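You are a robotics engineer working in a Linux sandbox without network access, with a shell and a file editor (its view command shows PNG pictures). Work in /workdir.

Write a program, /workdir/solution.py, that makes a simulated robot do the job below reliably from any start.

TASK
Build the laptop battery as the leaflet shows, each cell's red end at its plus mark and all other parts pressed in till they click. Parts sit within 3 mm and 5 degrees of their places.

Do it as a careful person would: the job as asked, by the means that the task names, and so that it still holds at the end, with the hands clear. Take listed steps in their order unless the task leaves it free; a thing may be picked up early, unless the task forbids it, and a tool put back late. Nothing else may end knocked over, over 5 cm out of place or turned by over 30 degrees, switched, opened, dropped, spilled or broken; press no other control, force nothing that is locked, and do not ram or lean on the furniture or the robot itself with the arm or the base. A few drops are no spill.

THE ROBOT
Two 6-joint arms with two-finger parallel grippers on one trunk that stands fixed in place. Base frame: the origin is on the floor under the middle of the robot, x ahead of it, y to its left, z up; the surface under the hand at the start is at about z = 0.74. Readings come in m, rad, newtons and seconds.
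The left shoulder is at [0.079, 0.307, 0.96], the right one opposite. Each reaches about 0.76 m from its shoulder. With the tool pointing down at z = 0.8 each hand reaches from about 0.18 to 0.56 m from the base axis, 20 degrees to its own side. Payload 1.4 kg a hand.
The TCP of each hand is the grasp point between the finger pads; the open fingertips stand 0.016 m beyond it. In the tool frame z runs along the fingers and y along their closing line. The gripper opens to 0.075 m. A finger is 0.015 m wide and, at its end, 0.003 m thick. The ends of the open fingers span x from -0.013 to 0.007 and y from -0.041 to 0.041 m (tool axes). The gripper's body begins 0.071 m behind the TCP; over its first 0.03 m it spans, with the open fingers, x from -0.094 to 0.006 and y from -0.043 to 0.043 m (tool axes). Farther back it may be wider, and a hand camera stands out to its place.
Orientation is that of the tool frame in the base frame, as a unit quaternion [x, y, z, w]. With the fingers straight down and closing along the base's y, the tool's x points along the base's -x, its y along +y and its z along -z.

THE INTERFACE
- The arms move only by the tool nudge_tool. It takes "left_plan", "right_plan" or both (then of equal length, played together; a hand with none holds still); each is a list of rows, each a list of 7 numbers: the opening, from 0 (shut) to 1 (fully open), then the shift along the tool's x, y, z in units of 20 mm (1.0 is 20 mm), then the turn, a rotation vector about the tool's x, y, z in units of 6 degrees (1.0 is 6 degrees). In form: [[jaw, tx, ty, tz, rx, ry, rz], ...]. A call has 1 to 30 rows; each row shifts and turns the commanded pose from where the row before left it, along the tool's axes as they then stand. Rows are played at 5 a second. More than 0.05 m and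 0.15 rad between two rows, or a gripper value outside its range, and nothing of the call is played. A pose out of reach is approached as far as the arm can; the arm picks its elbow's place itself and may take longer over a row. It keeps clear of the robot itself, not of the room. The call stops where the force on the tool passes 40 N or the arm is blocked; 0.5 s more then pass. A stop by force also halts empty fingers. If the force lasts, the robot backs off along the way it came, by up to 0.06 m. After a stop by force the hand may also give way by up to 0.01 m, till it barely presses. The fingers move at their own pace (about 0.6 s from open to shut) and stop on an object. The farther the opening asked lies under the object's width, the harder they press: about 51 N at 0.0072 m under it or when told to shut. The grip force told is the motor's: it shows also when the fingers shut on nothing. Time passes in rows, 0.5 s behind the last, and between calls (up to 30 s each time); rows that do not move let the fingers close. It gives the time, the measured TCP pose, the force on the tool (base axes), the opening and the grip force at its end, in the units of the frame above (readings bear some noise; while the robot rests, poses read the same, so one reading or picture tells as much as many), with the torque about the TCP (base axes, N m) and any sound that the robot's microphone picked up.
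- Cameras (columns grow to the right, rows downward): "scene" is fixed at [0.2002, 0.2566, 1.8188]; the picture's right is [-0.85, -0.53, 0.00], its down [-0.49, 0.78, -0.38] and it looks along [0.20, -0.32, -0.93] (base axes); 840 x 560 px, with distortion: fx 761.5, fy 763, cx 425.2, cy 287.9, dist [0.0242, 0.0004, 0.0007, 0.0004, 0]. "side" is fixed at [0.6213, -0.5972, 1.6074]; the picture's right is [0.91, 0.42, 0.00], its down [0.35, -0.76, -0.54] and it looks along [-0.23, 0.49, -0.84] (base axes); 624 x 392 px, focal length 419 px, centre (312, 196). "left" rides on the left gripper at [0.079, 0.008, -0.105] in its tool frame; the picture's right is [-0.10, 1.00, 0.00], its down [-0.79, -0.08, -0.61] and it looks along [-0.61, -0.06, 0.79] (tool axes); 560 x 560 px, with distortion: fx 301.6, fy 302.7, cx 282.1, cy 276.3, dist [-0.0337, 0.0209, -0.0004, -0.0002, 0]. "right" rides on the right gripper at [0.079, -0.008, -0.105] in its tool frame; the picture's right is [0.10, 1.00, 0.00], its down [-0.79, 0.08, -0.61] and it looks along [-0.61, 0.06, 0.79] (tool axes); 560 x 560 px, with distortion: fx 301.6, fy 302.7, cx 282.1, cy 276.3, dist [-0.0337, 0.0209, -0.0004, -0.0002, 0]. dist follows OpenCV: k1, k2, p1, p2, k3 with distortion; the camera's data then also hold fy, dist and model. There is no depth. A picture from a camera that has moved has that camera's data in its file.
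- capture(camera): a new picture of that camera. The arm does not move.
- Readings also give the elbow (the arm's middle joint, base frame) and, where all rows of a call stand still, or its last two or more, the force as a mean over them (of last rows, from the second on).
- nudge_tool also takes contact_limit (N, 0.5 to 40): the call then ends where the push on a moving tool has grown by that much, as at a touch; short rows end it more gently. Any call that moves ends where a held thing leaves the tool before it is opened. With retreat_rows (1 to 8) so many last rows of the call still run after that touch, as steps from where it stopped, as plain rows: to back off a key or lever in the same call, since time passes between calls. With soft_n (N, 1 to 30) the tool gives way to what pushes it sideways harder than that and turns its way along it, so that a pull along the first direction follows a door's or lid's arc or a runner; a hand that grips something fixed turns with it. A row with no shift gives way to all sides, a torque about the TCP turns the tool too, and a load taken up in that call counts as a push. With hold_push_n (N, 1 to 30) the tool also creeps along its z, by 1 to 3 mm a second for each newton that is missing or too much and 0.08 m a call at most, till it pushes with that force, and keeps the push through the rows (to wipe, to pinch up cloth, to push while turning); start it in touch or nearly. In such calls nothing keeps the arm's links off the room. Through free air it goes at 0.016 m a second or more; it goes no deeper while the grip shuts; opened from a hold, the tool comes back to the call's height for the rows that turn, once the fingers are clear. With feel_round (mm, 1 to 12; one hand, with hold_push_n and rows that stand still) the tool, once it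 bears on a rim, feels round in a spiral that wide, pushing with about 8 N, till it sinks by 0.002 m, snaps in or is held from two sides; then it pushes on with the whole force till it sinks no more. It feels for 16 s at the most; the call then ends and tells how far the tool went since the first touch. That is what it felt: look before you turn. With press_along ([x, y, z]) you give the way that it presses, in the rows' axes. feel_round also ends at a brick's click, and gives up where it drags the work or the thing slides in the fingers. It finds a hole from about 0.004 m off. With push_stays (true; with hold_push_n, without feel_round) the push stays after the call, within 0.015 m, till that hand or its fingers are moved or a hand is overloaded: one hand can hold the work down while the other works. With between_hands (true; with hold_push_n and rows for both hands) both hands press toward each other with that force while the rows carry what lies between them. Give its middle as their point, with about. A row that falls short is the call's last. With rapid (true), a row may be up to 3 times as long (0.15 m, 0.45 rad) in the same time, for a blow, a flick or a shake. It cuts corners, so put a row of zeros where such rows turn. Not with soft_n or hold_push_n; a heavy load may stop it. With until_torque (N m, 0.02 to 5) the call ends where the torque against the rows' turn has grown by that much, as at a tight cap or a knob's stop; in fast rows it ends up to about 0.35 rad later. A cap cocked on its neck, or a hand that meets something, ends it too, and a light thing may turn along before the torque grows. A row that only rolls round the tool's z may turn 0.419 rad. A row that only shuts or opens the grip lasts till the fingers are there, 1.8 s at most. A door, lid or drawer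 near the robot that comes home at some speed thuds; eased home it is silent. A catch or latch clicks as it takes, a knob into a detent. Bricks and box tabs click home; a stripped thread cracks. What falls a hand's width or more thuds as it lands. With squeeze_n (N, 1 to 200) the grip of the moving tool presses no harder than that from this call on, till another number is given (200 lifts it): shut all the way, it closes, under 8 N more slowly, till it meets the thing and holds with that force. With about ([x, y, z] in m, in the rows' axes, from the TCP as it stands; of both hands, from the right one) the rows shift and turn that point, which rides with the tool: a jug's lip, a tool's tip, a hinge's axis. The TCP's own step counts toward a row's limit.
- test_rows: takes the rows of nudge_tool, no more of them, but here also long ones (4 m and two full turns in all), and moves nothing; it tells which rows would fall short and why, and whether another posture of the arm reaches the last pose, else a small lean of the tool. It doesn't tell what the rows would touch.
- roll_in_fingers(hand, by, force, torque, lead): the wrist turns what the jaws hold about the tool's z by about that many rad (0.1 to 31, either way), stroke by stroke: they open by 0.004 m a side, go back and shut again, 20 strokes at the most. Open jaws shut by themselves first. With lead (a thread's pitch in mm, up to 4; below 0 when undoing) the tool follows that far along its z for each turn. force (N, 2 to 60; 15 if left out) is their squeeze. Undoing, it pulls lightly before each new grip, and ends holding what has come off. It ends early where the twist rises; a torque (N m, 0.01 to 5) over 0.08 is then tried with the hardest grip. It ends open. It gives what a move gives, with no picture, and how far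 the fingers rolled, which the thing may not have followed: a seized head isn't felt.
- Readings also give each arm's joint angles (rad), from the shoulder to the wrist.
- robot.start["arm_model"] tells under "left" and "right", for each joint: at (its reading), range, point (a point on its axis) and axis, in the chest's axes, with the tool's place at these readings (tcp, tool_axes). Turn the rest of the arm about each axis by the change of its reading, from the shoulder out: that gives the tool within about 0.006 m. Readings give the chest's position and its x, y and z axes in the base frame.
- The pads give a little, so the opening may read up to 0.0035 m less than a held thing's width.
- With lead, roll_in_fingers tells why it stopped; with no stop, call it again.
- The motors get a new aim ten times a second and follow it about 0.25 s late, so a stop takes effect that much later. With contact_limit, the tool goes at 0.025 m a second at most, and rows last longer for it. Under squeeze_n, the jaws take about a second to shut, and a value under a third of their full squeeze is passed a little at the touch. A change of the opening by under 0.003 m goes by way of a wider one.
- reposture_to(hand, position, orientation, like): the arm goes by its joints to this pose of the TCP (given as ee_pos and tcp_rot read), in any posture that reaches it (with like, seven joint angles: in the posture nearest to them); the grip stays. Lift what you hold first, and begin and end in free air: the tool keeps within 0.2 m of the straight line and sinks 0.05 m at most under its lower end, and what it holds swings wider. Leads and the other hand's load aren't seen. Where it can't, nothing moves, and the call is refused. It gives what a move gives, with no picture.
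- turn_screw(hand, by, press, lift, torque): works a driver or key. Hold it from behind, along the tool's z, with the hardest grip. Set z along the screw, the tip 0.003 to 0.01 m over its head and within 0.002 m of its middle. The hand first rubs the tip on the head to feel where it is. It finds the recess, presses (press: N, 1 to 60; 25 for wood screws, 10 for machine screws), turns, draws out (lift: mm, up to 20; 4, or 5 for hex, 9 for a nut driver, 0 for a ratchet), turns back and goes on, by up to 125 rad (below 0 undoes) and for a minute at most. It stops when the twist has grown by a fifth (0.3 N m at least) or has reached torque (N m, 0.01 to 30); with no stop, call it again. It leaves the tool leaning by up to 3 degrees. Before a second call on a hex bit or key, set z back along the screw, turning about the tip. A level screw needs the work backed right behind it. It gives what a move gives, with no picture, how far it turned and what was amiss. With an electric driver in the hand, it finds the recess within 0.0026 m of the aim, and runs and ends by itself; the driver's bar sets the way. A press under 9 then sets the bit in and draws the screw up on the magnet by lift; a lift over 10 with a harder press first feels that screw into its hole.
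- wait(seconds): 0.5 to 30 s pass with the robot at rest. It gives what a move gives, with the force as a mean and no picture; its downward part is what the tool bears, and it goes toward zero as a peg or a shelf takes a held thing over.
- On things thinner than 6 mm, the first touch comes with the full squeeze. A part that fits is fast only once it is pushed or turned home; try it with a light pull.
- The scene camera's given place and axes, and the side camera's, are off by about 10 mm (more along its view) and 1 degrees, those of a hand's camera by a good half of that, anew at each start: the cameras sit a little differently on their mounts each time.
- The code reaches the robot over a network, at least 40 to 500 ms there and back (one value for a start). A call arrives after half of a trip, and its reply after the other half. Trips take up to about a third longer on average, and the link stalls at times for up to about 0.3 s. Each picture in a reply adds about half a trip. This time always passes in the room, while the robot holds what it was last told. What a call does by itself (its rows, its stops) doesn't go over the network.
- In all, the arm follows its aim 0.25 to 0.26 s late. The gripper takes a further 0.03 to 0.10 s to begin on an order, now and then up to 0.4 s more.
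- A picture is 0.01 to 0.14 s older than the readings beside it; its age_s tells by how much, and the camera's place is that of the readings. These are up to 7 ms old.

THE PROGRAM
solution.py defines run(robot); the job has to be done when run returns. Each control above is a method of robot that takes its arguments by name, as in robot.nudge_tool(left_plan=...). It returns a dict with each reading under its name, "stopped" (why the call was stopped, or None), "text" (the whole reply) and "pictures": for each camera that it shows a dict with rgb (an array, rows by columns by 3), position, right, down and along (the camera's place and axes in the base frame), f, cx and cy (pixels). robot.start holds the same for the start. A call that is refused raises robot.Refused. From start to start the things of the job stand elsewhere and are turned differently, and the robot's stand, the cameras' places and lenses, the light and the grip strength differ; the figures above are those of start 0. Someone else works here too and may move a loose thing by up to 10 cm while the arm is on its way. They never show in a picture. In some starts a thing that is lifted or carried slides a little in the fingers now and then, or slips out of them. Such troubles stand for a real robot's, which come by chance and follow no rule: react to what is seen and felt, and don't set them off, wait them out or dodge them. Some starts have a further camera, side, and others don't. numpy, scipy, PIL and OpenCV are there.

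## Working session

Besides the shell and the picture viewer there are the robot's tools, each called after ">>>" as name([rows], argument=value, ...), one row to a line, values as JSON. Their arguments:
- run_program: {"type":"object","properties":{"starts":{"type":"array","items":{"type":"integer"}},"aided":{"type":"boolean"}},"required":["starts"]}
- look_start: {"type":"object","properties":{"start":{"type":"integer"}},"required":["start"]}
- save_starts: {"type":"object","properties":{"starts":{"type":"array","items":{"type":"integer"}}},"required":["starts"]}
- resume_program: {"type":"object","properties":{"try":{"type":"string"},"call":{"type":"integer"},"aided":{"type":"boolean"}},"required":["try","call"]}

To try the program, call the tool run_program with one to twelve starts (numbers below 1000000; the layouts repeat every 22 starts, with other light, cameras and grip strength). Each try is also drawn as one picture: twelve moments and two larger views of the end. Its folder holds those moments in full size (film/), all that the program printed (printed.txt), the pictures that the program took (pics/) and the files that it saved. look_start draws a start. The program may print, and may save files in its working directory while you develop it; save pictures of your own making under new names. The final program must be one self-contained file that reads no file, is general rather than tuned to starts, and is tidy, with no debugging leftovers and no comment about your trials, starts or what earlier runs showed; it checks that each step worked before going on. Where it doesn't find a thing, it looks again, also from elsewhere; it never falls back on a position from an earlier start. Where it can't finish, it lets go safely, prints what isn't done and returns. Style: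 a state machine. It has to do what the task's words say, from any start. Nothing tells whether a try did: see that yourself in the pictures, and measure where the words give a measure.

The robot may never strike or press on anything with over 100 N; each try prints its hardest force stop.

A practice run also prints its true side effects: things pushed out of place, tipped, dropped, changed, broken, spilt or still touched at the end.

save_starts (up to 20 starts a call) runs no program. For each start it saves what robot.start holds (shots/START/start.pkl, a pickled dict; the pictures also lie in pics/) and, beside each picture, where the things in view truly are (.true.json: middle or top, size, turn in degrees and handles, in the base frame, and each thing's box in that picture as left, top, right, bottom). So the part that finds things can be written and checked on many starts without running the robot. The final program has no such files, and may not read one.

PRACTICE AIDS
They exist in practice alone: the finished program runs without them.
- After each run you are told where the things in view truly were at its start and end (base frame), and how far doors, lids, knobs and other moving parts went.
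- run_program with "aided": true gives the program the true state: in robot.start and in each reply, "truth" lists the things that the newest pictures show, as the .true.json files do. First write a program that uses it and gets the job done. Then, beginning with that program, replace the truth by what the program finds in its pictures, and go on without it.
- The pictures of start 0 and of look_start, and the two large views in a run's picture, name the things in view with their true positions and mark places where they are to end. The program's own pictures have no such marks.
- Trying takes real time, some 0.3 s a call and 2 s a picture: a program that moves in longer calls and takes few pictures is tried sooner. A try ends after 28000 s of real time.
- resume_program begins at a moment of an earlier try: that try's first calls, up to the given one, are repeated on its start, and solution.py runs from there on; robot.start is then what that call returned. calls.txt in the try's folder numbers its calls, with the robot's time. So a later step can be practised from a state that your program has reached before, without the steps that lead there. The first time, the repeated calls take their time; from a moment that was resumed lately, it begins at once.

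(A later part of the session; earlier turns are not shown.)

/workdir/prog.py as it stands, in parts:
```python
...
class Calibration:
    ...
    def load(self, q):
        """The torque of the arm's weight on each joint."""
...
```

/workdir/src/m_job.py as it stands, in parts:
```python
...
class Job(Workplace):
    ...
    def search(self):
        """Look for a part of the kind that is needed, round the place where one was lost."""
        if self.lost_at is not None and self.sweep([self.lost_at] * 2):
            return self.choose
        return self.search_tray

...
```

>>> run_program(starts=[0,1,2,3,4,5,6,7], aided=true)

```text
start 0: the program ran to its end; ended at 2047 s after 1069 calls; force stops 0; side effects: none; picture: runs/042_start0/film.png
truly, at the start (base frame, m): green cell middle [0.304, 0.064, 0.749], turned 171.0 degrees; green cell middle [0.314, -0.044, 0.749], turned -85.0 degrees; green cell middle [0.434, 0.125, 0.753], turned -90.0 degrees; green cell middle [0.476, 0.125, 0.753], turned -90.0 degrees; green cell middle [0.518, 0.125, 0.753], turned -90.0 degrees; green cell middle [0.683, 0.191, 0.749], turned 89.0 degrees; orange contact plate middle [0.373, -0.202, 0.749], turned 42.0 degrees; orange contact plate middle [0.392, -0.037, 0.749], turned 162.0 degrees; orange contact plate middle [0.542, -0.192, 0.749], turned 68.0 degrees; orange contact plate middle [0.317, -0.175, 0.749], turned 106.0 degrees; green protection board middle [0.506, -0.289, 0.748], turned 63.0 degrees; white connector block middle [0.528, -0.008, 0.749], turned -97.0 degrees; blue charge gauge middle [0.392, -0.277, 0.748], turned -4.0 degrees; yellow heat sensor middle [0.507, 0.188, 0.748], turned -55.0 degrees; black battery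 lid middle [0.594, -0.05, 0.749], turned -87.0 degrees; red locking tab middle [0.287, -0.219, 0.748], turned 129.0 degrees
truly, at the end (base frame, m): green cell middle [0.466, -0.03, 0.758], turned -90.0 degrees; green cell middle [0.465, -0.17, 0.758], turned -90.0 degrees; green cell middle [0.443, -0.171, 0.758], turned -90.0 degrees; green cell middle [0.466, -0.1, 0.758], turned -90.0 degrees; green cell middle [0.443, -0.1, 0.758], turned -90.0 degrees; green cell middle [0.183, -0.05, 0.055], turned 154.0 degrees; orange contact plate middle [0.454, -0.135, 0.758], turned 90.0 degrees; orange contact plate middle [0.454, -0.065, 0.758], turned 90.0 degrees; orange contact plate middle [0.454, 0.007, 0.758], turned 89.0 degrees; orange contact plate middle [0.454, -0.207, 0.758], turned 90.0 degrees; green protection board middle [0.481, -0.036, 0.758], turned 90.0 degrees; white connector block middle [0.481, -0.106, 0.758], turned -90.0 degrees; blue charge gauge middle [0.481, -0.152, 0.758], turned 90.0 degrees; yellow heat sensor middle [0.481, -0.19, 0.758], turned -90.0 degrees; black battery lid middle [0.594, -0.05, 0.749], turned -87.0 degrees; red locking tab middle [0.287, -0.219, 0.748], turned 129.0 degrees
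Giving up: the cell would not go in.
Not done: cell, lid, locking tab, locking tab, grey pad, grey pad
fitted 13 calls 1069 real 1908

start 1: the program ran to its end; ended at 2540 s after 1429 calls; force stops 0; side effects: none; picture: runs/042_start1/film.png
truly, at the start (base frame, m): green cell middle [0.25, 0.07, 0.749], turned -178.0 degrees; green cell middle [0.268, 0.245, 0.749], turned -125.0 degrees; green cell middle [0.331, 0.218, 0.752], turned -84.0 degrees; green cell middle [0.376, 0.175, 0.753], turned -90.0 degrees; green cell middle [0.418, 0.175, 0.753], turned -90.0 degrees; green cell middle [0.531, 0.207, 0.749], turned -29.0 degrees; orange contact plate middle [0.536, -0.22, 0.749], turned 80.0 degrees; orange contact plate middle [0.336, -0.25, 0.749], turned 94.0 degrees; orange contact plate middle [0.284, -0.215, 0.749], turned 114.0 degrees; orange contact plate middle [0.417, -0.335, 0.749], turned -51.0 degrees; green protection board middle [0.202, -0.145, 0.748], turned 53.0 degrees; white connector block middle [0.357, -0.295, 0.749], turned -8.0 degrees; blue charge gauge middle [0.276, 0.032, 0.748], turned 155.0 degrees; yellow heat sensor middle [0.293, -0.172, 0.748], turned -6.0 degrees; black battery lid middle [0.519, -0.016, 0.749], turned -84.0 degrees; red locking tab middle [0.283, -0.277, 0.748], turned -39.0 degrees
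truly, at the end (base frame, m): green cell middle [0.366, -0.122, 0.758], turned -90.0 degrees; green cell middle [0.345, 0.02, 0.758], turned -90.0 degrees; green cell middle [0.366, -0.05, 0.758], turned -90.0 degrees; green cell middle [0.344, -0.123, 0.758], turned -90.0 degrees; green cell middle [0.344, -0.052, 0.758], turned -90.0 degrees; green cell middle [0.366, 0.021, 0.758], turned -90.0 degrees; orange contact plate middle [0.356, 0.057, 0.758], turned 89.0 degrees; orange contact plate middle [0.355, -0.015, 0.758], turned 90.0 degrees; orange contact plate middle [0.355, -0.086, 0.758], turned 90.0 degrees; orange contact plate middle [0.355, -0.158, 0.758], turned -89.0 degrees; green protection board middle [0.382, 0.013, 0.757], turned -90.0 degrees; white connector block middle [0.382, -0.057, 0.758], turned 90.0 degrees; blue charge gauge middle [0.382, -0.103, 0.758], turned -90.0 degrees; yellow heat sensor middle [0.382, -0.141, 0.758], turned 90.0 degrees; black battery lid middle [0.255, -0.006, 0.749], turned -90.0 degrees; red locking tab middle [0.283, -0.277, 0.748], turned -39.0 degrees
Giving up: the lid would not go in.
Not done: lid, locking tab, locking tab, grey pad, grey pad
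fitted 14 calls 1429 real 1950

start 2: the program ran to its end; ended at 1686 s after 1104 calls; force stops 0; side effects: none; picture: runs/042_start2/film.png
truly, at the start (base frame, m): green cell middle [0.251, 0.184, 0.749], turned -176.0 degrees; green cell middle [0.298, 0.257, 0.753], turned -75.0 degrees; green cell middle [0.364, 0.33, 0.749], turned 180.0 degrees; green cell middle [0.428, 0.185, 0.753], turned 119.0 degrees; green cell middle [0.544, 0.179, 0.749], turned 174.0 degrees; green cell middle [0.613, 0.24, 0.749], turned 138.0 degrees; orange contact plate middle [0.539, -0.177, 0.753], turned -76.0 degrees; orange contact plate middle [0.416, -0.23, 0.749], turned 74.0 degrees; orange contact plate middle [0.31, -0.042, 0.749], turned -10.0 degrees; orange contact plate middle [0.338, -0.144, 0.749], turned 159.0 degrees; green protection board middle [0.3, 0.106, 0.748], turned -47.0 degrees; white connector block middle [0.257, -0.063, 0.749], turned 170.0 degrees; blue charge gauge middle [0.242, 0.081, 0.748], turned 101.0 degrees; yellow heat sensor middle [0.382, 0.157, 0.748], turned 158.0 degrees; black battery lid middle [0.57, 0.021, 0.749], turned -89.0 degrees; red locking tab middle [0.261, -0.117, 0.748], turned 97.0 degrees
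truly, at the end (base frame, m): green cell middle [0.394, -0.071, 0.758], turned -90.0 degrees; green cell middle [0.416, -0.071, 0.758], turned -90.0 degrees; green cell middle [0.393, 0.072, 0.758], turned -90.0 degrees; green cell middle [0.415, 0.0, 0.758], turned -90.0 degrees; green cell middle [0.393, 0.0, 0.758], turned -90.0 degrees; green cell middle [0.415, 0.07, 0.758], turned -90.0 degrees; orange contact plate middle [0.404, 0.035, 0.758], turned -91.0 degrees; orange contact plate middle [0.404, 0.107, 0.758], turned 90.0 degrees; orange contact plate middle [0.405, -0.036, 0.758], turned -91.0 degrees; orange contact plate middle [0.405, -0.108, 0.758], turned 90.0 degrees; green protection board middle [0.431, 0.064, 0.757], turned -90.0 degrees; white connector block middle [0.431, -0.006, 0.758], turned 90.0 degrees; blue charge gauge middle [0.431, -0.052, 0.758], turned 91.0 degrees; yellow heat sensor middle [0.432, -0.09, 0.758], turned 91.0 degrees; black battery lid middle [0.41, 0.0, 0.765], turned -90.0 degrees; red locking tab middle [0.409, 0.125, 0.757], turned -89.0 degrees
The battery is built.
fitted 19 calls 1104 real 1424

start 3: the program ran to its end; ended at 1405 s after 827 calls; force stops 0; side effects: none; picture: runs/042_start3/film.png
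truly, at the start (base frame, m): green cell middle [0.245, 0.287, 0.749], turned 41.0 degrees; green cell middle [0.32, 0.327, 0.751], turned 88.0 degrees; green cell middle [0.384, 0.275, 0.753], turned -90.0 degrees; green cell middle [0.426, 0.275, 0.753], turned -90.0 degrees; green cell middle [0.468, 0.275, 0.753], turned -90.0 degrees; green cell middle [0.579, 0.242, 0.749], turned 26.0 degrees; orange contact plate middle [0.461, 0.011, 0.749], turned 159.0 degrees; orange contact plate middle [0.345, 0.029, 0.749], turned 161.0 degrees; orange contact plate middle [0.614, 0.145, 0.749], turned 138.0 degrees; orange contact plate middle [0.426, -0.139, 0.749], turned -21.0 degrees; green protection board middle [0.367, -0.209, 0.748], turned 10.0 degrees; white connector block middle [0.31, -0.016, 0.749], turned 101.0 degrees; blue charge gauge middle [0.257, -0.23, 0.748], turned 24.0 degrees; yellow heat sensor middle [0.325, 0.168, 0.748], turned 85.0 degrees; black battery lid middle [0.53, 0.071, 0.749], turned -86.0 degrees; red locking tab middle [0.25, -0.05, 0.748], turned -7.0 degrees
truly, at the end (base frame, m): green cell middle [0.416, 0.121, 0.758], turned -90.0 degrees; green cell middle [0.416, 0.05, 0.758], turned -90.0 degrees; green cell middle [0.396, -0.023, 0.767], turned -87.0 degrees; green cell middle [0.228, -0.05, 0.749], turned -74.0 degrees; green cell middle [0.416, -0.021, 0.758], turned -90.0 degrees; green cell middle [0.395, 0.049, 0.758], turned -90.0 degrees; orange contact plate middle [0.405, 0.085, 0.758], turned 91.0 degrees; orange contact plate middle [0.405, 0.014, 0.758], turned -90.0 degrees; orange contact plate middle [0.406, 0.157, 0.758], turned -90.0 degrees; orange contact plate middle [0.405, -0.058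, 0.758], turned -90.0 degrees; green protection board middle [0.432, 0.113, 0.757], turned 90.0 degrees; white connector block middle [0.432, 0.043, 0.758], turned 89.0 degrees; blue charge gauge middle [0.432, -0.003, 0.758], turned 90.0 degrees; yellow heat sensor middle [0.432, -0.041, 0.758], turned 89.0 degrees; black battery lid middle [0.53, 0.071, 0.749], turned -86.0 degrees; red locking tab middle [0.209, -0.063, 0.748], turned 16.0 degrees
Giving up: the cell would not go in.
Not done: cell, lid, locking tab, locking tab, grey pad, grey pad
fitted 13 calls 827 real 1180

start 4: the program ran to its end; ended at 1400 s after 904 calls; force stops 0; side effects: none; picture: runs/042_start4/film.png
truly, at the start (base frame, m): green cell middle [0.293, 0.191, 0.749], turned 108.0 degrees; green cell middle [0.298, 0.079, 0.749], turned 76.0 degrees; green cell middle [0.434, 0.15, 0.753], turned -90.0 degrees; green cell middle [0.469, 0.133, 0.753], turned 90.0 degrees; green cell middle [0.518, 0.175, 0.753], turned -90.0 degrees; green cell middle [0.668, 0.162, 0.749], turned 47.0 degrees; orange contact plate middle [0.312, -0.085, 0.749], turned 68.0 degrees; orange contact plate middle [0.3, -0.214, 0.749], turned 70.0 degrees; orange contact plate middle [0.488, -0.322, 0.749], turned -128.0 degrees; orange contact plate middle [0.41, -0.258, 0.749], turned -97.0 degrees; green protection board middle [0.39, -0.011, 0.748], turned -99.0 degrees; white connector block middle [0.35, 0.082, 0.749], turned 112.0 degrees; blue charge gauge middle [0.356, 0.029, 0.748], turned 61.0 degrees; yellow heat sensor middle [0.368, -0.163, 0.748], turned -6.0 degrees; black battery lid middle [0.601, -0.013, 0.749], turned -88.0 degrees; red locking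 tab middle [0.289, -0.046, 0.748], turned 88.0 degrees
truly, at the end (base frame, m): green cell middle [0.465, 0.021, 0.758], turned -89.0 degrees; green cell middle [0.467, -0.121, 0.758], turned -89.0 degrees; green cell middle [0.444, -0.121, 0.758], turned -89.0 degrees; green cell middle [0.443, -0.051, 0.758], turned -89.0 degrees; green cell middle [0.465, -0.051, 0.758], turned -89.0 degrees; green cell middle [0.444, 0.021, 0.758], turned -89.0 degrees; orange contact plate middle [0.455, -0.086, 0.758], turned 90.0 degrees; orange contact plate middle [0.456, -0.157, 0.758], turned 90.0 degrees; orange contact plate middle [0.454, 0.057, 0.758], turned -90.0 degrees; orange contact plate middle [0.455, -0.014, 0.758], turned -90.0 degrees; green protection board middle [0.481, 0.014, 0.757], turned -89.0 degrees; white connector block middle [0.482, -0.056, 0.758], turned 91.0 degrees; blue charge gauge middle [0.482, -0.102, 0.758], turned 90.0 degrees; yellow heat sensor middle [0.482, -0.14, 0.758], turned 90.0 degrees; black battery lid middle [0.46, -0.05, 0.765], turned -89.0 degrees; red locking tab middle [0.461, -0.175, 0.757], turned -90.0 degrees
The battery is built.
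fitted 19 calls 904 real 1220

start 5: the program ran to its end; ended at 2033 s after 1165 calls; force stops 0; side effects: none; picture: runs/042_start5/film.png
truly, at the start (base frame, m): green cell middle [0.374, 0.241, 0.749], turned 39.0 degrees; green cell middle [0.442, 0.175, 0.753], turned -90.0 degrees; green cell middle [0.484, 0.175, 0.753], turned -90.0 degrees; green cell middle [0.526, 0.175, 0.753], turned -90.0 degrees; green cell middle [0.592, 0.144, 0.753], turned -123.0 degrees; green cell middle [0.695, 0.224, 0.749], turned 2.0 degrees; orange contact plate middle [0.551, -0.25, 0.749], turned -176.0 degrees; orange contact plate middle [0.559, -0.303, 0.749], turned -101.0 degrees; orange contact plate middle [0.36, -0.265, 0.749], turned 178.0 degrees; orange contact plate middle [0.695, -0.187, 0.749], turned 179.0 degrees; green protection board middle [0.472, -0.3, 0.748], turned 60.0 degrees; white connector block middle [0.416, -0.014, 0.749], turned 71.0 degrees; blue charge gauge middle [0.715, -0.287, 0.748], turned -21.0 degrees; yellow heat sensor middle [0.325, -0.141, 0.748], turned 105.0 degrees; black battery lid middle [0.63, -0.015, 0.749], turned -90.0 degrees; red locking tab middle [0.572, -0.103, 0.748], turned 152.0 degrees
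truly, at the end (base frame, m): green cell middle [0.494, -0.123, 0.758], turned -90.0 degrees; green cell middle [0.516, -0.122, 0.758], turned -90.0 degrees; green cell middle [0.494, -0.051, 0.758], turned -90.0 degrees; green cell middle [0.517, -0.051, 0.758], turned -90.0 degrees; green cell middle [0.517, 0.021, 0.758], turned -90.0 degrees; green cell middle [0.494, 0.021, 0.758], turned -90.0 degrees; orange contact plate middle [0.505, -0.086, 0.758], turned 91.0 degrees; orange contact plate middle [0.505, -0.158, 0.758], turned -90.0 degrees; orange contact plate middle [0.505, -0.015, 0.758], turned -91.0 degrees; orange contact plate middle [0.506, 0.057, 0.758], turned -91.0 degrees; green protection board middle [0.532, 0.013, 0.757], turned -90.0 degrees; white connector block middle [0.532, -0.057, 0.758], turned -91.0 degrees; blue charge gauge middle [0.532, -0.103, 0.758], turned -90.0 degrees; yellow heat sensor middle [0.532, -0.141, 0.758], turned -90.0 degrees; black battery lid middle [0.51, -0.051, 0.765], turned -90.0 degrees; red locking tab middle [0.511, 0.075, 0.757], turned 90.0 degrees
The battery is built.
fitted 19 calls 1165 real 1568

start 6: the program ran to its end; ended at 2037 s after 1226 calls; force stops 0; side effects: none; picture: runs/042_start6/film.png
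truly, at the start (base frame, m): green cell middle [0.241, 0.244, 0.749], turned -143.0 degrees; green cell middle [0.289, 0.158, 0.749], turned -112.0 degrees; green cell middle [0.384, 0.275, 0.753], turned -90.0 degrees; green cell middle [0.426, 0.275, 0.753], turned -90.0 degrees; green cell middle [0.468, 0.275, 0.753], turned -90.0 degrees; green cell middle [0.51, 0.275, 0.753], turned -90.0 degrees; orange contact plate middle [0.287, -0.212, 0.749], turned 173.0 degrees; orange contact plate middle [0.335, -0.179, 0.749], turned -73.0 degrees; orange contact plate middle [0.624, -0.155, 0.749], turned 152.0 degrees; orange contact plate middle [0.464, -0.238, 0.749], turned -114.0 degrees; green protection board middle [0.313, -0.002, 0.748], turned -89.0 degrees; white connector block middle [0.492, -0.054, 0.749], turned -30.0 degrees; blue charge gauge middle [0.349, -0.124, 0.748], turned -35.0 degrees; yellow heat sensor middle [0.305, 0.062, 0.748], turned 23.0 degrees; black battery lid middle [0.568, 0.107, 0.749], turned -71.0 degrees; red locking tab middle [0.394, -0.158, 0.748], turned 75.0 degrees
truly, at the end (base frame, m): green cell middle [0.416, 0.122, 0.758], turned -90.0 degrees; green cell middle [0.394, 0.121, 0.758], turned -90.0 degrees; green cell middle [0.395, 0.05, 0.758], turned -90.0 degrees; green cell middle [0.571, 0.025, 0.749], turned -71.0 degrees; green cell middle [0.395, -0.022, 0.758], turned -90.0 degrees; green cell middle [0.416, 0.05, 0.758], turned -90.0 degrees; orange contact plate middle [0.405, -0.058, 0.758], turned 90.0 degrees; orange contact plate middle [0.405, 0.014, 0.758], turned -90.0 degrees; orange contact plate middle [0.406, 0.157, 0.758], turned -90.0 degrees; green protection board middle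 [0.432, 0.113, 0.757], turned -90.0 degrees; white connector block middle [0.432, 0.043, 0.758], turned -89.0 degrees; blue charge gauge middle [0.432, -0.003, 0.758], turned -90.0 degrees; yellow heat sensor middle [0.432, -0.041, 0.758], turned 90.0 degrees; black battery lid middle [0.411, 0.05, 0.765], turned -90.0 degrees; red locking tab middle [0.411, -0.076, 0.757], turned 90.0 degrees; grey rubber foot middle [0.405, 0.142, 0.776], turned 90.0 degrees
The battery is built.
fitted 19 calls 1226 real 1751

start 7: the program ran to its end; ended at 1397 s after 513 calls; force stops 0; side effects: none; picture: runs/042_start7/film.png
truly, at the start (base frame, m): green cell middle [0.354, 0.132, 0.751], turned -153.0 degrees; green cell middle [0.435, 0.196, 0.749], turned 144.0 degrees; green cell middle [0.484, 0.125, 0.753], turned -90.0 degrees; green cell middle [0.526, 0.125, 0.753], turned -90.0 degrees; green cell middle [0.517, 0.191, 0.749], turned 177.0 degrees; green cell middle [0.568, 0.13, 0.753], turned -90.0 degrees; orange contact plate middle [0.352, -0.346, 0.749], turned 133.0 degrees; orange contact plate middle [0.385, -0.158, 0.749], turned 18.0 degrees; orange contact plate middle [0.448, -0.017, 0.749], turned 151.0 degrees; orange contact plate middle [0.765, -0.336, 0.749], turned 15.0 degrees; green protection board middle [0.344, -0.022, 0.748], turned 88.0 degrees; white connector block middle [0.441, -0.278, 0.749], turned -127.0 degrees; blue charge gauge middle [0.341, -0.277, 0.748], turned 85.0 degrees; yellow heat sensor middle [0.377, 0.073, 0.748], turned 51.0 degrees; black battery lid middle [0.63, -0.065, 0.749], turned -90.0 degrees; red locking tab middle [0.505, -0.306, 0.748], turned 38.0 degrees
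truly, at the end (base frame, m): green cell middle [0.354, 0.132, 0.751], turned -153.0 degrees; green cell middle [0.435, 0.196, 0.749], turned 144.0 degrees; green cell middle [0.484, 0.125, 0.753], turned -90.0 degrees; green cell middle [0.526, 0.125, 0.753], turned -90.0 degrees; green cell middle [0.517, 0.191, 0.749], turned 177.0 degrees; green cell middle [0.568, 0.13, 0.753], turned -90.0 degrees; orange contact plate middle [0.484, -0.207, 0.761], turned 89.0 degrees; orange contact plate middle [0.432, -0.144, 0.749], turned 31.0 degrees; orange contact plate middle [0.485, -0.135, 0.761], turned 89.0 degrees; orange contact plate middle [0.772, -0.334, 0.742], turned 15.0 degrees; green protection board middle [0.344, -0.022, 0.748], turned 88.0 degrees; white connector block middle [0.441, -0.278, 0.749], turned -127.0 degrees; blue charge gauge middle [0.341, -0.277, 0.748], turned 85.0 degrees; yellow heat sensor middle [0.377, 0.073, 0.748], turned 51.0 degrees; black battery lid middle [0.63, -0.065, 0.749], turned -90.0 degrees; red locking tab middle [0.505, -0.306, 0.748], turned 38.0 degrees
A part was heard to pop loose, but none clicked when pressed again.
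Giving up: the contact plate would not go in.
Not done: contact plate, protection board, connector block, charge gauge, heat sensor, cell, cell, cell, cell, cell, cell, lid, locking tab, locking tab, grey pad, grey pad
fitted 3 calls 513 real 1361
```

```bash
cd /workdir && export OMP_NUM_THREADS=1; python ev.py 042 | cut -c1-1300; grep -n "stray" runs/042_start*/log.txt | cut -c1-150
```

```text
042_start0 | 0:plate@0 r3 | 1:plate@118 r2 | 3:plate@195 r4 | 4:board@237 r4 | 5:block@276 h2.1/0.8 r3 | 6:gauge@316 r3 | 7:senso@354 stg30 SET_D@368 r4 | 9:cell@448 Jolt('SABOTAGE') RECOV@467 SEARC@467 | 11:cell@543 h-1.9/0.6 | 12:cell@569 stg51 h4.7/0.6 SET_D@585 Jolt('SABOTAGE') HEARD thud RECOV@615 SEARC@615 stg60 h-8.9/0.5 SET_D@680 POP | 13:cell@716 MEND@716 a t a t SEARC@735 cost42 EMPTY SEARC@760 SEARC@812 SEARC@822 EMPTY SEARC@846 cost178 SEARC@861 cost73 EMPTY SEARC@888 cost60 EMPTY POP SEARC@916 moved EMPTY SEARC@941 cost133 SEARC@958 cost129 SEARC@975 cost52 cost44 moved EMPTY POP SEARC@1003 stg90 EMPTY POP SEARC@1032 cost56 EMPTY SEARC@1055 ABAND@1068
042_start1 | 1:plate@122 POP | 4:board@228 r5 ins | 5:block@274 r3 | 6:gauge@315 r5 | 7:senso@358 r2 | 8:cell@394 POP t | 9:cell@429 MEND@429 a t Jolt('SABOTAGE') HEARD pop POP RECOV@460 SEARC@460 | 10:cell@476 MEND@476 a t h1.7/0.5 | 11:cell@512 POP | 12:cell@541 MEND@541 a t a t Jolt('SABOTAGE') RECOV@581 SEARC@581 SET_D@608 | 14:lid@670 cost57 p POP p TAKE_@716 h-2.1/0.8 SET_D@728 MEND@737 a a a a a a a h-1.7/0.8 ins p POP p TAKE_@843 SET_D@856 MEND@865 a a a a a a a ins p p TAKE_@971 h-1.7/0.9 SET_D@984 h-1.9/0.8 ins p p TAKE_@1032 SET_D@1046 h-1.7/0.8 ins p p TAKE_@1094 SET_D@1107 ins p p TAKE_@1160 h-1.7/0.9 SET_D@1172 h-1.7/0.8 ins p p TAKE_@1219 h-2.0/0.9 SET_D@1233 ins p p TAKE_@1282 h-2.1/0.8 SET_D@1294 ins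 p p TAKE_@1342 SET_D@1356 ins p p TAKE_@1406 h-1.7/0.8 SET_D@1418 ABAND@1427
042_start2 | 0:plate@0 r | 1:plate@115 r3 | 2:plate@148 r4 | 3:plate@181 r POP | 6:gauge@275 r3 | 7:senso@311 r3 | 8:cell@350 Jolt('stopped in row 2 (right hand): the held thing lef RECOV@360 t TAKE_@399 SEARC@405 SET_D@432 ins POP | 9:cell@468 MEND@468 a t Jolt('SABOTAGE') RECOV@498 SEARC@498 h2.1/0.5 SET_D@525 POP | 10:cell@562 MEND@562 a t POP a t a t stg30 SET_D@599 | 11:cell@637 stg32 SET_D@651 | 12:cell@687 stg34 h-2.5/0.9 SET_D@701 h0.5/0.3 Jolt('SABOTAGE') RECOV@731 SEARC@731 h-2.0/0.5 | 13:cell@761 stg59 SET_D@773 h1.7/0.5 | 14:lid@808 POP p TAKE_@840 SET_D@853 MEND@862 a a a a a a a a ins p | 18:pad@1072 r3
042_start3 | 1:plate@127 r5 ins r4 | 4:board@250 r2 | 5:block@293 r3 ins r5 | 6:gauge@347 r5 ins | 7:senso@392 h3.2/1.0 r2 | 9:cell@457 Jolt('SABOTAGE') RECOV@476 SEARC@476 t | 10:cell@516 h3.6/0.6 SET_D@527 | 12:cell@591 Jolt('SABOTAGE') RECOV@609 SEARC@609 astray53 h1.8/0.5 SET_D@639 | 13:cell@675 stg39 SEARC@677 stg39 SEARC@685 stg39 SEARC@692 stg39 SEARC@700 stg39 SEARC@708 stg39 SEARC@716 stg39 SEARC@724 stg39 SEARC@732 stg39 SEARC@739 stg39 SEARC@747 stg39 SEARC@754 stg39 SEARC@762 stg39 SEARC@769 stg39 SEARC@777 stg39 SEARC@784 stg39 SEARC@792 stg39 SEARC@799 stg39 SEARC@807 stg39 SEARC@814 stg39 SEARC@822 ABAND@826
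042_start4 | 5:block@249 h1.7/0.5 | 6:gauge@286 h1.8/0.7 | 9:cell@381 Jolt('SABOTAGE') RECOV@402 SEARC@402 h2.1/0.2 SET_D@428 Jolt('stopped in row 1 (right hand): the held thing lef RECOV@430 SEARC@430 SET_D@459 | 11:cell@522 h-0.8/0.2 h0.2/0.3 | 12:cell@549 SEARC@551 Jolt('SABOTAGE') RECOV@572 SEARC@572 cost41 Jolt('out of reach') RECOV@583 stg52 SET_D@601 h-2.6/0.8 POP | 13:cell@637 MEND@637 a t a t cost45 EMPTY SEARC@669 stg53 h2.0/0.5 SET_D@686 | 14:lid@725 cost51 h-3.6/0.9 p
042_start5 | 3:plate@191 stg50 SET_D@205 r | 4:board@251 r3 | 5:block@292 r3 | 6:gauge@331 stg44 h3.0/0.6 SET_D@346 r | 8:cell@425 POP t TAKE_@462 h2.6/0.7 SET_D@476 MEND@486 a t a t a t a t ins | 9:cell@556 Jolt('SABOTAGE') RECOV@575 SEARC@575 SET_D@603 POP t | 10:cell@647 MEND@647 a t | 12:cell@710 h2.4/0.5 Jolt('SABOTAGE') RECOV@730 SEARC@730 h-1.8/0.5 SET_D@759 h-1.9/0.6 | 13:cell@795 stg43 SEARC@799 stg51 h2.1/0.4 SET_D@820 h-1.7/0.9 | 14:lid@856 cost56 h0.9/0.2 POP p TAKE_@896 SET_D@914 MEND@923 a ins p | 15:tab@981 r5 | 16:tab@1014 stg34 stg34 moved SET_D@1030 | 18:pad@1102 ins POP
042_start6 | 1:plate@120 r6 | 2:plate@161 POP | 3:plate@201 stg45 h2.0/0.8 SET_D@214 h2.8/0.9 r5 ins r4 | 7:senso@382 r6 ins r4 ins r4 | 9:cell@476 Jolt('SABOTAGE') RECOV@495 SEARC@495 | 11:cell@597 Jolt('stopped in row 7 (left hand): the held thing left RECOV@614 SEARC@614 h0.2/0.3 | 12:cell@644 Jolt('SABOTAGE') RECOV@661 SEARC@661 | 13:cell@688 SEARC@688 EMPTY SEARC@710 SEARC@764 cost100 Jolt('the fingers do not get round the part') RECOV@787 cost127 SET_D@804 h-0.8/0.3 SEARC@816 Jolt('stopped in row 30 (left hand): the held thing lef RECOV@836 SEARC@836 | 14:lid@858 moved p p TAKE_@900 SET_D@913 h-2.0/0.5 h-2.0/0.8 ins p | 15:tab@973 r6 ins r12 ins r5 ins r5 ins SET_D@1053 ins r6 | 18:pad@1167 stg32 SET_D@1182
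042_start7 | 1:plate@113 r5 | 3:plate@190 stg101 EMPTY SEARC@202 SEARC@207 SEARC@257 SEARC@305 stg113 SEARC@344 SEARC@391 POP h-3.6/0.5 SET_D@413 POP h4.2/0.7 MEND@423 a a a a a a a a a ABAND@512
runs/042_start0/log.txt:384:  stray 0.189 [10.3 -62.3 10.8 -6.9 7.3 87.1]
runs/042_start0/log.txt:524:  stray 0.202 [9.9 -55.3 10.2 -2.8 2.9 88.6]
runs/042_start0/log.txt:638:  stray 0.329 [9.4 77.7 12.5 -10.3 11.0 85.8]
runs/042_start0/log.txt:661:  stray 0.246 [-12.5 -5.3 17.5 -5.3 -5.2 -90.7]
runs/042_start0/log.txt:717:  stray 0.214 [-13.6 -7.3 21.6 -4.5 -4.4 -90.9]
runs/042_start0/log.txt:733:  stray 0.231 [-13.4 -7.4 21.0 -5.3 -5.2 -91.1]
runs/042_start0/log.txt:756:  stray 0.188 [10.8 -60.4 5.7 4.5 -4.5 89.1]
runs/042_start0/log.txt:772:  stray 0.194 [9.5 -55.7 13.4 -5.5 6.0 85.7]
runs/042_start0/log.txt:795:  stray 0.195 [9.1 -56.1 14.7 -6.6 7.1 86.2]
runs/042_start0/log.txt:818:  stray 0.192 [-12.7 -67.6 16.1 0.9 0.9 -90.7]
runs/042_start0/log.txt:847:  stray 0.2 [12.8 -60.7 7.8 1.5 -1.5 90.8]
runs/042_start0/log.txt:863:  stray 0.269 [12.8 -60.7 7.9 1.2 -1.1 91.1]
runs/042_start0/log.txt:879:  stray 0.314 [9.7 65.8 13.2 -2.4 -2.4 -91.1]
runs/042_start0/log.txt:908:  stray 0.285 [12.0 77.3 9.4 -2.1 2.2 88.6]
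runs/042_start0/log.txt:931:  stray 0.257 [-10.9 -68.0 14.6 4.0 4.1 -88.6]
runs/042_start0/log.txt:954:  stray 0.209 [-13.1 -68.4 3.9 8.6 8.3 -91.7]
runs/042_start1/log.txt:372:  stray 0.611 [-10.0 -70.8 7.2 -3.2 -3.2 -90.8]
runs/042_start1/log.txt:478:  stray 0.517 [5.9 70.4 17.4 -14.6 -11.6 -102.3]
runs/042_start2/log.txt:353:  stray 0.559 [7.0 -75.8 17.8 -18.3 -15.2 -99.3]
runs/042_start2/log.txt:436:  stray 0.402 [20.7 -78.5 24.3 -4.7 -3.4 -107.7]
runs/042_start3/log.txt:511:  astray 53 12.2 0.451
runs/042_start3/log.txt:514:  stray 0.569 [7.4 69.5 16.1 -16.4 -13.7 -99.0]
runs/042_start4/log.txt:331:  stray 0.476 [-14.7 -80.0 17.4 -19.0 -16.0 -98.7]
runs/042_start4/log.txt:360:  stray 0.456 [-13.9 -83.2 18.1 -20.4 -17.3 -98.1]
runs/042_start5/log.txt:459:  stray 0.492 [-18.3 -15.7 20.2 -17.8 -13.0 -106.6]
runs/042_start5/log.txt:603:  stray 0.372 [-13.8 82.9 17.9 11.7 13.0 -83.6]
runs/042_start6/log.txt:405:  stray 0.222 [10.5 -60.1 9.7 1.8 -1.8 90.5]
runs/042_start6/log.txt:617:  stray 0.271 [10.0 74.9 14.4 10.1 10.2 -88.9]
runs/042_start6/log.txt:640:  stray 0.197 [-11.0 -56.5 13.2 2.7 -2.6 90.5]
runs/042_start6/log.txt:696:  stray 0.268 [10.7 -61.7 8.9 -2.1 2.2 89.4]
runs/042_start6/log.txt:766:  stray 0.547 [-11.1 72.2 7.9 -0.9 -0.9 -90.1]
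runs/042_start7/log.txt:143:  stray 0.0778 [29.6 211.8 -0.9 -2.9 8.1 39.2]
runs/042_start7/log.txt:199:  stray 0.087 [29.3 211.9 2.0 13.6 7.3 37.8]
runs/042_start7/log.txt:255:  stray 0.061 [27.2 205.9 2.2 -7.7 2.1 38.9]
runs/042_start7/log.txt:305:  stray 0.0491 [22.5 209.2 1.2 5.0 -11.1 51.7]
runs/042_start7/log.txt:361:  stray 0.314 [-3.8 39.3 14.6 -3.3 0.8 -0.3]
```

```bash
cd /workdir && export OMP_NUM_THREADS=1; cat > t40.py <<'EOF'
"t40.py runs: slips"
import sys,glob,pickle,re,numpy as np
tot=0;T=0
for pre in sys.argv[1:]:
  for d in sorted(glob.glob('runs/%s*/'%pre)):
    f=open(d+'rec.pkl','rb'); R=[]
    while True:
        try: name,kw,r=pickle.load(f); r.pop('pictures',0); R.append((name,kw,r))
        except Exception: break
    g=None; n=0
    for i,(name,kw,r) in enumerate(R):
        if kw.get('squeeze_n')==5: g=i+1
        if r.get('stopped') and 'left the tool' in r['stopped'] and name=='nudge_tool':
            h=list(kw)[0][:-5]; rows=np.array(kw[h+'_plan'])
            if rows[0,0]>0: continue
            k=int(re.search(r'row (\d+)',r['stopped'])[1])
            print(d[5:-1],i,h,'since grip %.1fs %d calls'%(r['clock']-R[g][2]['clock'],i-g),'open',R[g][2][h+'_opening'],R[i-1][2].get(h+'_opening'),'F',R[g][2][h+'_gripper_force'],'row',k,'of',len(rows),'step',(np.linalg.norm(rows[max(k-3,0):k,1:4],axis=1)*20).round(0),(np.linalg.norm(rows[max(k-3,0):k,4:],axis=1)*6).round(0),'z %.3f'%r[h+'_ee_pos'][2],r[h+'_force'])
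EOF
python t40.py 033 035 040 042
```

```text
033_start1 405 right since grip 2.7s 1 calls open 0.0167 0.0167 F 49.3 row 6 of 6 step [7. 3. 0.] [0. 0. 0.] z 0.795 [-0.4, -0.7, -0.3]
033_start2 568 left since grip 0.0s 0 calls open 0.0 0.0123 F 42.7 row 2 of 2 step [0. 0.] [0. 0.] z 0.772 [-0.7, -0.4, -0.1]
035_start10 629 left since grip 4.1s 3 calls open 0.0167 None F 47.4 row 6 of 6 step [6. 0. 0.] [0. 0. 0.] z 0.844 [0.0, 1.1, 0.2]
035_start10 667 left since grip 2.6s 1 calls open 0.0168 0.0168 F 53.0 row 6 of 6 step [7. 3. 0.] [0. 0. 0.] z 0.791 [0.2, 1.0, 0.1]
035_start13 765 left since grip 4.9s 3 calls open 0.0155 None F 53.0 row 3 of 3 step [10. 13.  0.] [0. 2. 0.] z 0.821 [-0.5, 0.7, -1.0]
035_start8 233 left since grip 53.1s 37 calls open 0.039 0.0387 F 48.1 row 6 of 6 step [7. 3. 0.] [0. 0. 0.] z 0.881 [-0.4, -0.2, 0.0]
035_start8 454 right since grip 2.7s 1 calls open 0.0168 0.0168 F 51.8 row 6 of 6 step [7. 3. 0.] [0. 0. 0.] z 0.795 [0.8, 1.7, 1.0]
040_start17 469 left since grip 2.7s 1 calls open 0.0168 0.0168 F 49.8 row 6 of 6 step [7. 3. 0.] [0. 0. 0.] z 0.790 [0.2, 0.1, -0.5]
040_start18 571 left since grip 0.0s 0 calls open 0.0 0.0167 F 45.3 row 2 of 2 step [0. 0.] [0. 0.] z 0.778 [-1.3, -1.1, -0.1]
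040_start19 508 left since grip 146.0s 110 calls open 0.0171 0.0065 F 50.9 row 1 of 9 step [19.] [0.] z 0.796 [0.6, 0.5, 0.0]
040_start20 551 left since grip 6.9s 4 calls open 0.0167 0.0167 F 51.0 row 12 of 12 step [5. 0. 0.] [0. 0. 0.] z 0.817 [2.0, -1.7, 0.0]
042_start2 359 right since grip 0.0s 0 calls open 0.0 0.0168 F 37.8 row 2 of 2 step [0. 0.] [0. 0.] z 0.784 [-0.4, -0.1, 0.6]
042_start4 429 right since grip 4.7s 4 calls open 0.0166 None F 59.2 row 1 of 4 step [9.] [0.] z 0.817 [-0.2, 0.1, -0.1]
042_start6 613 left since grip 6.6s 5 calls open 0.0166 0.0166 F 51.5 row 7 of 11 step [31. 32. 32.] [0. 0. 0.] z 0.815 [3.0, -0.3, -0.8]
042_start6 835 left since grip 12.3s 5 calls open 0.0166 0.0166 F 55.3 row 30 of 30 step [7. 2. 0.] [5. 1. 0.] z 0.814 [0.4, 0.6, 0.0]
```

```bash
cd /workdir && export OMP_NUM_THREADS=1; python ev.py 033 035 040 | grep -o "[| ]r[0-9]* " | wc -l; for r in 033 035 040 042; do python t35.py $r | head -6; echo; done
```

```text
72
0 0.9 n 14 rubbed 0.43 mean rubs 1.5 low 0.89 settled 1.11 jump 0.8 max 2.5 fail 0.07
0.9 1.1 n 8 rubbed 0.75 mean rubs 1.2 low 1.22 settled 0.76 jump 0.7 max 1.9 fail 0.00
1.1 1.3 n 7 rubbed 0.43 mean rubs 2.0 low 0.87 settled 0.34 jump 1.2 max 2.5 fail 0.14
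1.3 1.5 n 7 rubbed 0.29 mean rubs 1.7 low 1.44 settled 1.06 jump 0.6 max 1.6 fail 0.00
1.5 1.8 n 8 rubbed 0.38 mean rubs 1.2 low 1.07 settled 0.82 jump 0.5 max 0.9 fail 0.12
1.8 3 n 2 rubbed 0.00 mean rubs 0.0 low 0.37 settled 0.49 jump 0.5 max 0.6 fail 0.00

0 0.9 n 18 rubbed 0.56 mean rubs 1.2 low 0.89 settled 0.48 jump 1.7 max 5.1 fail 0.11
0.9 1.1 n 10 rubbed 0.40 mean rubs 1.1 low 0.93 settled 0.69 jump 1.3 max 3.0 fail 0.00
1.1 1.3 n 4 rubbed 0.75 mean rubs 1.2 low 1.41 settled 0.81 jump 0.9 max 2.1 fail 0.00
1.3 1.5 n 6 rubbed 0.33 mean rubs 0.7 low 0.54 settled 0.70 jump 0.7 max 1.3 fail 0.00
1.5 1.8 n 7 rubbed 0.00 mean rubs 0.0 low 1.07 settled 0.67 jump 0.6 max 0.9 fail 0.00
1.8 3 n 2 rubbed 0.50 mean rubs 0.5 low 0.89 settled 0.51 jump 0.6 max 0.7 fail 0.00

0 0.9 n 21 rubbed 0.52 mean rubs 1.6 low 0.85 settled 0.84 jump 1.7 max 7.9 fail 0.14
0.9 1.1 n 14 rubbed 0.43 mean rubs 1.0 low 0.88 settled 0.85 jump 1.6 max 3.1 fail 0.00
1.1 1.3 n 12 rubbed 0.08 mean rubs 0.6 low 0.58 settled 0.62 jump 0.9 max 2.6 fail 0.08
1.3 1.5 n 13 rubbed 0.08 mean rubs 0.2 low 0.68 settled 0.52 jump 1.0 max 2.1 fail 0.00
1.5 1.8 n 9 rubbed 0.56 mean rubs 2.6 low 0.78 settled 0.39 jump 0.6 max 1.3 fail 0.44
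1.8 3 n 1 rubbed 0.00 mean rubs 0.0 low 0.92 settled 0.14 jump 0.4 max 0.4 fail 0.00

0 0.9 n 4 rubbed 0.75 mean rubs 3.0 low 1.89 settled 1.25 jump 1.7 max 1.8 fail 0.25
0.9 1.1 n 23 rubbed 0.39 mean rubs 1.4 low 0.85 settled 0.76 jump 1.1 max 3.3 fail 0.09
1.1 1.3 n 19 rubbed 0.63 mean rubs 2.2 low 1.18 settled 0.62 jump 1.2 max 2.6 fail 0.11
1.3 1.5 n 9 rubbed 0.56 mean rubs 1.7 low 0.76 settled 0.73 jump 0.9 max 1.6 fail 0.00
1.5 1.8 n 9 rubbed 0.56 mean rubs 2.0 low 0.92 settled 0.35 jump 0.8 max 1.1 fail 0.11
1.8 3 n 2 rubbed 0.50 mean rubs 1.0 low 0.50 settled 0.18 jump 0.4 max 0.5 fail 0.00
```

```bash
cd /workdir && export OMP_NUM_THREADS=1; cat lg.py; python lg.py 042_start1 668 975 "look\|share" 2>/dev/null | cut -c1-150 | grep -v "look\|share\|tapped" | head -120
```

```text
"compact log viewer: lg.py run from to [skip regex]"
import sys,glob,re
run=sys.argv[1]; a,b=int(sys.argv[2]),int(sys.argv[3]); skip=sys.argv[4] if len(sys.argv)>4 else 'look|found'
call=0; out=[]
for l in open(glob.glob('/workdir/runs/%s*/log.txt'%run)[0]):
    l=l.rstrip(); m=re.match(r'STATE (\w+) call (\d+) real\d+ cpu\d+ (\d+)(.*?)( HEARD.*)?$',l)
    if m: call=int(m[2]); l='\n%s@%d%s'%(m[1].upper(),call,(' #%s%s'%(m[3],m[4]) if m[1]=='choose' else '')+(m[5] or ''))
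    elif re.match(r'  (%s)'%skip,l): l=l[l.index(' HEARD'):] if 'HEARD' in l else ''
    else:
        l=re.sub(r'-?\d+\.\d+',lambda x:x[0] if 'pick' in l or 'look' in l or 'found' in l or (x.start()<14 and '[' not in l[:x.start()]) else ('%.1f'%float(x[0])).replace('-0.0','0').replace('.0',''),l); l=' |'+l[1:]
    if a<=call<=b: out.append(l)
print(''.join(out))

TICK_OFF@670
CHOOSE@670 #14 lid | pick right 57 direct [0.526 -0.019 0.747] yaw -85 tilt 8 toolyaw -265 open 67.6 w 55.6 along 0
RELEASE@695 | opened
TAKE_BACK@716
CHOOSE@716 #14 lid | pick right 0 direct [0.370 -0.053 0.766] yaw -91 tilt 0 toolyaw 89 open 67.6 w 55.6 along 0
CHOOSE@737 #14 lid
CHOOSE@801 #14 lid | pick right 4.01 direct [0.265 -0.011 0.747] yaw -91 tilt 5 toolyaw 89 open 67.6 w 55.6 along 0
RELEASE@826 | opened
TAKE_BACK@843
CHOOSE@843 #14 lid | pick right 0 direct [0.371 -0.053 0.766] yaw -90 tilt 0 toolyaw 90 open 67.6 w 55.6 along 0
CHOOSE@865 #14 lid
CHOOSE@931 #14 lid | pick right 4.18 direct [0.264 -0.012 0.747] yaw -90 tilt 5 toolyaw 90 open 67.6 w 55.6 along 0
RELEASE@954 | opened
TAKE_BACK@971
CHOOSE@971 #14 lid | pick right 0 direct [0.370 -0.053 0.766] yaw -90 tilt 0 toolyaw 90 open 67.6 w 55.6 along -0
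```

```bash
cd /workdir && export OMP_NUM_THREADS=1; python lg.py 042_start1 668 1100 "look|share|tapped|locate" | cut -c1-330 | grep -v "^APPROACH\|^GRIP\|^TAKE\|^CHOOSE" | head -60; ls runs/042_start1/o | awk -F. '$1>690 && $1<740' | tr '\n' ' '
```

```text
CHECK@669 | inspect 0.516 [0.6 1 -2 0 1.2 -0.7]
TICK_OFF@670
LIFT@684 | lifted [0.9 0.7 15.6] [0 -0.7 -1.2] | hold 0.875 [-1 0.3 -0.5 4.5 0.4 0.1] [199, 221]
CARRY@687 | hold 0.884 [-0.1 0 0.2 0.4 0.1 0.1] [213, 214]
INSERT@691 | hold 0.917 [0 0 0 -0.1 0 0] [227, 227] | settled [-0.2 -0.5 11.4 -0.1 0 -0.1] F [-0.4 -0.8 -0.6]
RELEASE@695 | opened
CHECK@698 | inspect 0.0693 [1 1.6 1.7 0.5 1.8 -0.7] | pinched 0.0562 HEARD pop, pop, pop, pop | inspect 0.516 [-1.4 -0.5 4.3 0.5 -2.3 0.1] | pinched 0.0559 | inspect 0.514 [-1.4 0.1 4.3 0.5 -2.3 0.1]
LIFT@725 | lifted [-0.6 -0.3 12.5] [-0.1 0 -1.3] | hold 0.82 [-2.1 0 1.4 -0.1 2.2 0.3] [203, 207]
SET_DOWN@728 | hold 0.807 [-0.1 0 0.1 0 0 0] [212, 212] | lowered [-1.2 0.3 1 0.1 0 0] F [-1.5 0.6 4.5] | opened
MEND@737 | again contact plate 106 | tap 7 [0 -0.4 -0.6] | again contact plate 35.5 | tap 7 [-0.9 -0.6 -0.5] | again protection board 63.7 | tap 7 [-1.5 1.3 -0.7] HEARD snap | again connector block -6 | tap 7 [-1.6 0.6 -1] HEARD snap | again contact plate -35.5 | tap 7 [-0.2 0.1 -0.2] | again charge gauge -51.6 | tap 7 [-0.7 0.3
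LIFT@813 | lifted [0.6 1 13] [-0.6 0.5 -1.5] | hold 0.845 [-1.7 -0.1 1.2 -4.6 0.1 -0.2] [254, 271]
CARRY@816 | hold 0.892 [-0.1 -0.1 0.2 -0.3 0.1 0] [254, 254]
INSERT@820 | hold 0.894 [0 0 -0.1 0 0 0] [260, 260] | settled [0 -0.1 11.6 0 -0.1 -0.1] F [-0.7 -0.5 -0.8]
RELEASE@826 | opened
CHECK@829 | inspect 0.409 [-3.2 3.6 6.2 -7.8 -1.5 0.1] | pinched 0.0566 HEARD pop, pop, pop | inspect 0.551 [-2.8 -0.7 4.2 0.7 -2.4 -0.4] | pinched 0.0559 | inspect 0.538 [-3.4 -0.2 4 0.8 -2.5 0]
LIFT@853 | lifted [0.2 0.3 14] [-0.5 0.1 -0.7] | hold 0.912 [-1.5 -0.1 1.7 -0.6 2.3 0.3] [198, 199]
SET_DOWN@856 | hold 0.799 [0 0 0 -0.2 0 0] [196, 196] | lowered [-0.9 -0.6 1.3 0.4 -0.1 -0.1] F [-1 0.9 5.1] | opened
MEND@865 | again contact plate 106 | tap 7 [2.3 2.1 -0.2] | again contact plate 35.5 | tap 7 [0.2 -0.2 -0.1] | again protection board 63.7 | tap 7 [-1 0.4 -1] | again connector block -6 | tap 7 [-0.8 0.3 -0.6] HEARD snap | again contact plate -35.5 | tap 7 [-1.4 0.7 -0.1] | again charge gauge -51.6 | tap 7 [-1.3 0.1 -0.6] HEARD 
LIFT@942 | lifted [-0.6 0.1 13] [0.3 -0.1 -1] | hold 0.837 [-1.6 -0.2 1.3 -4.8 0 0.8] [235, 239]
CARRY@945 | hold 0.896 [-0.1 0 0.1 -0.3 0.1 0] [281, 281]
INSERT@949 | hold 0.908 [0 0 0 0.2 0 0] [267, 267] | settled [-0.2 -0.3 11.5 0 0.2 -0.2] F [-0.8 -0.4 -0.5]
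RELEASE@954 | opened
CHECK@957 | inspect 0.414 [-2.9 3.5 6.1 -7.9 -1.5 -0.1] | pinched 0.0562 | inspect 0.527 [-2.5 -0.2 4.4 0.7 -2.2 -0.1] | pinched 0.0559 | inspect 0.537 [-2.3 0.1 4.5 0.8 -2.2 -0.1]
LIFT@981 | lifted [-0.4 0.4 13.1] [1.1 0.1 -1] | hold 0.869 [-1.7 0 1.4 -0.1 2 0.4] [212, 214]
SET_DOWN@984 | hold 0.79 [-0.2 0 0.3 -0.5 0.1 0] [205, 205] | lowered [-0.2 -0.7 1.1 0.3 -0.1 -0.3] F [-1.5 -0.6 3.6] | opened
LIFT@1004 | lifted [0.5 1.6 14.9] [0.1 2.2 -1.5] | hold 0.819 [-1.9 -0.2 0.8 -4.7 0.1 0.5] [228, 237]
CARRY@1007 | hold 0.902 [-0.1 0 0 -0.4 0.1 0] [264, 264]
INSERT@1011 | hold 0.902 [-0.1 0 0.1 0.2 0 0] [276, 277] | settled [-0.3 0.1 11.3 0.1 0.2 -0.3] F [-1 0.4 0.1]
RELEASE@1016 | opened
CHECK@1019 | inspect 0.302 [-1.7 2.1 -1.7 -7.7 3.2 -0.8] | pinched 0.0559 | inspect 0.515 [-2.2 -0.4 4.3 0.8 -2.3 0.2] | pinched 0.0559 | inspect 0.537 [-2.3 -0.4 4.4 0.8 -2.3 0.2]
LIFT@1043 | lifted [-0.8 -0.4 12.3] [-0.6 -0.1 -1.6] | hold 0.831 [-1.5 0 1.6 -0.4 1.9 0.6] [199, 200]
SET_DOWN@1046 | hold 0.797 [-0.2 -0.1 0.3 -0.3 0.2 0.1] [196, 196] | lowered [-2.6 0.2 1.1 0.4 0.1 -0.4] F [-0.8 0.7 2.9] | opened
LIFT@1065 | lifted [1.4 2.9 14.8] [0.8 -1 -1.5] | hold 0.818 [-1.7 -0.2 1.2 -4.6 0.1 0.2] [211, 230]
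CARRY@1068 | hold 0.891 [0 0 0.1 -0.5 0.1 0] [263, 263]
INSERT@1072 | hold 0.907 [-0.1 0 0.2 -0.1 0 0] [277, 277] | settled [-0.2 0.1 11.6 0 0 -0.3] F [-1 -1.4 -0.2]
RELEASE@1077 | opened
CHECK@1080 | inspect 0.47 [-2.6 4.1 6.4 -8.1 -1.7 -0.2] | pinched 0.0562 | inspect 0.535 [-2.4 -0.4 4.6 0.9 -2.4 -0.2] | pinched 0.0559 | inspect 0.53 [-2.5 -0.3 4.3 0.8 -2.3 0]
0691.jpg 0693.jpg 0699.jpg 0709.jpg 0716.jpg 0718.jpg 0720.jpg 0728.jpg 0732.jpg 
```

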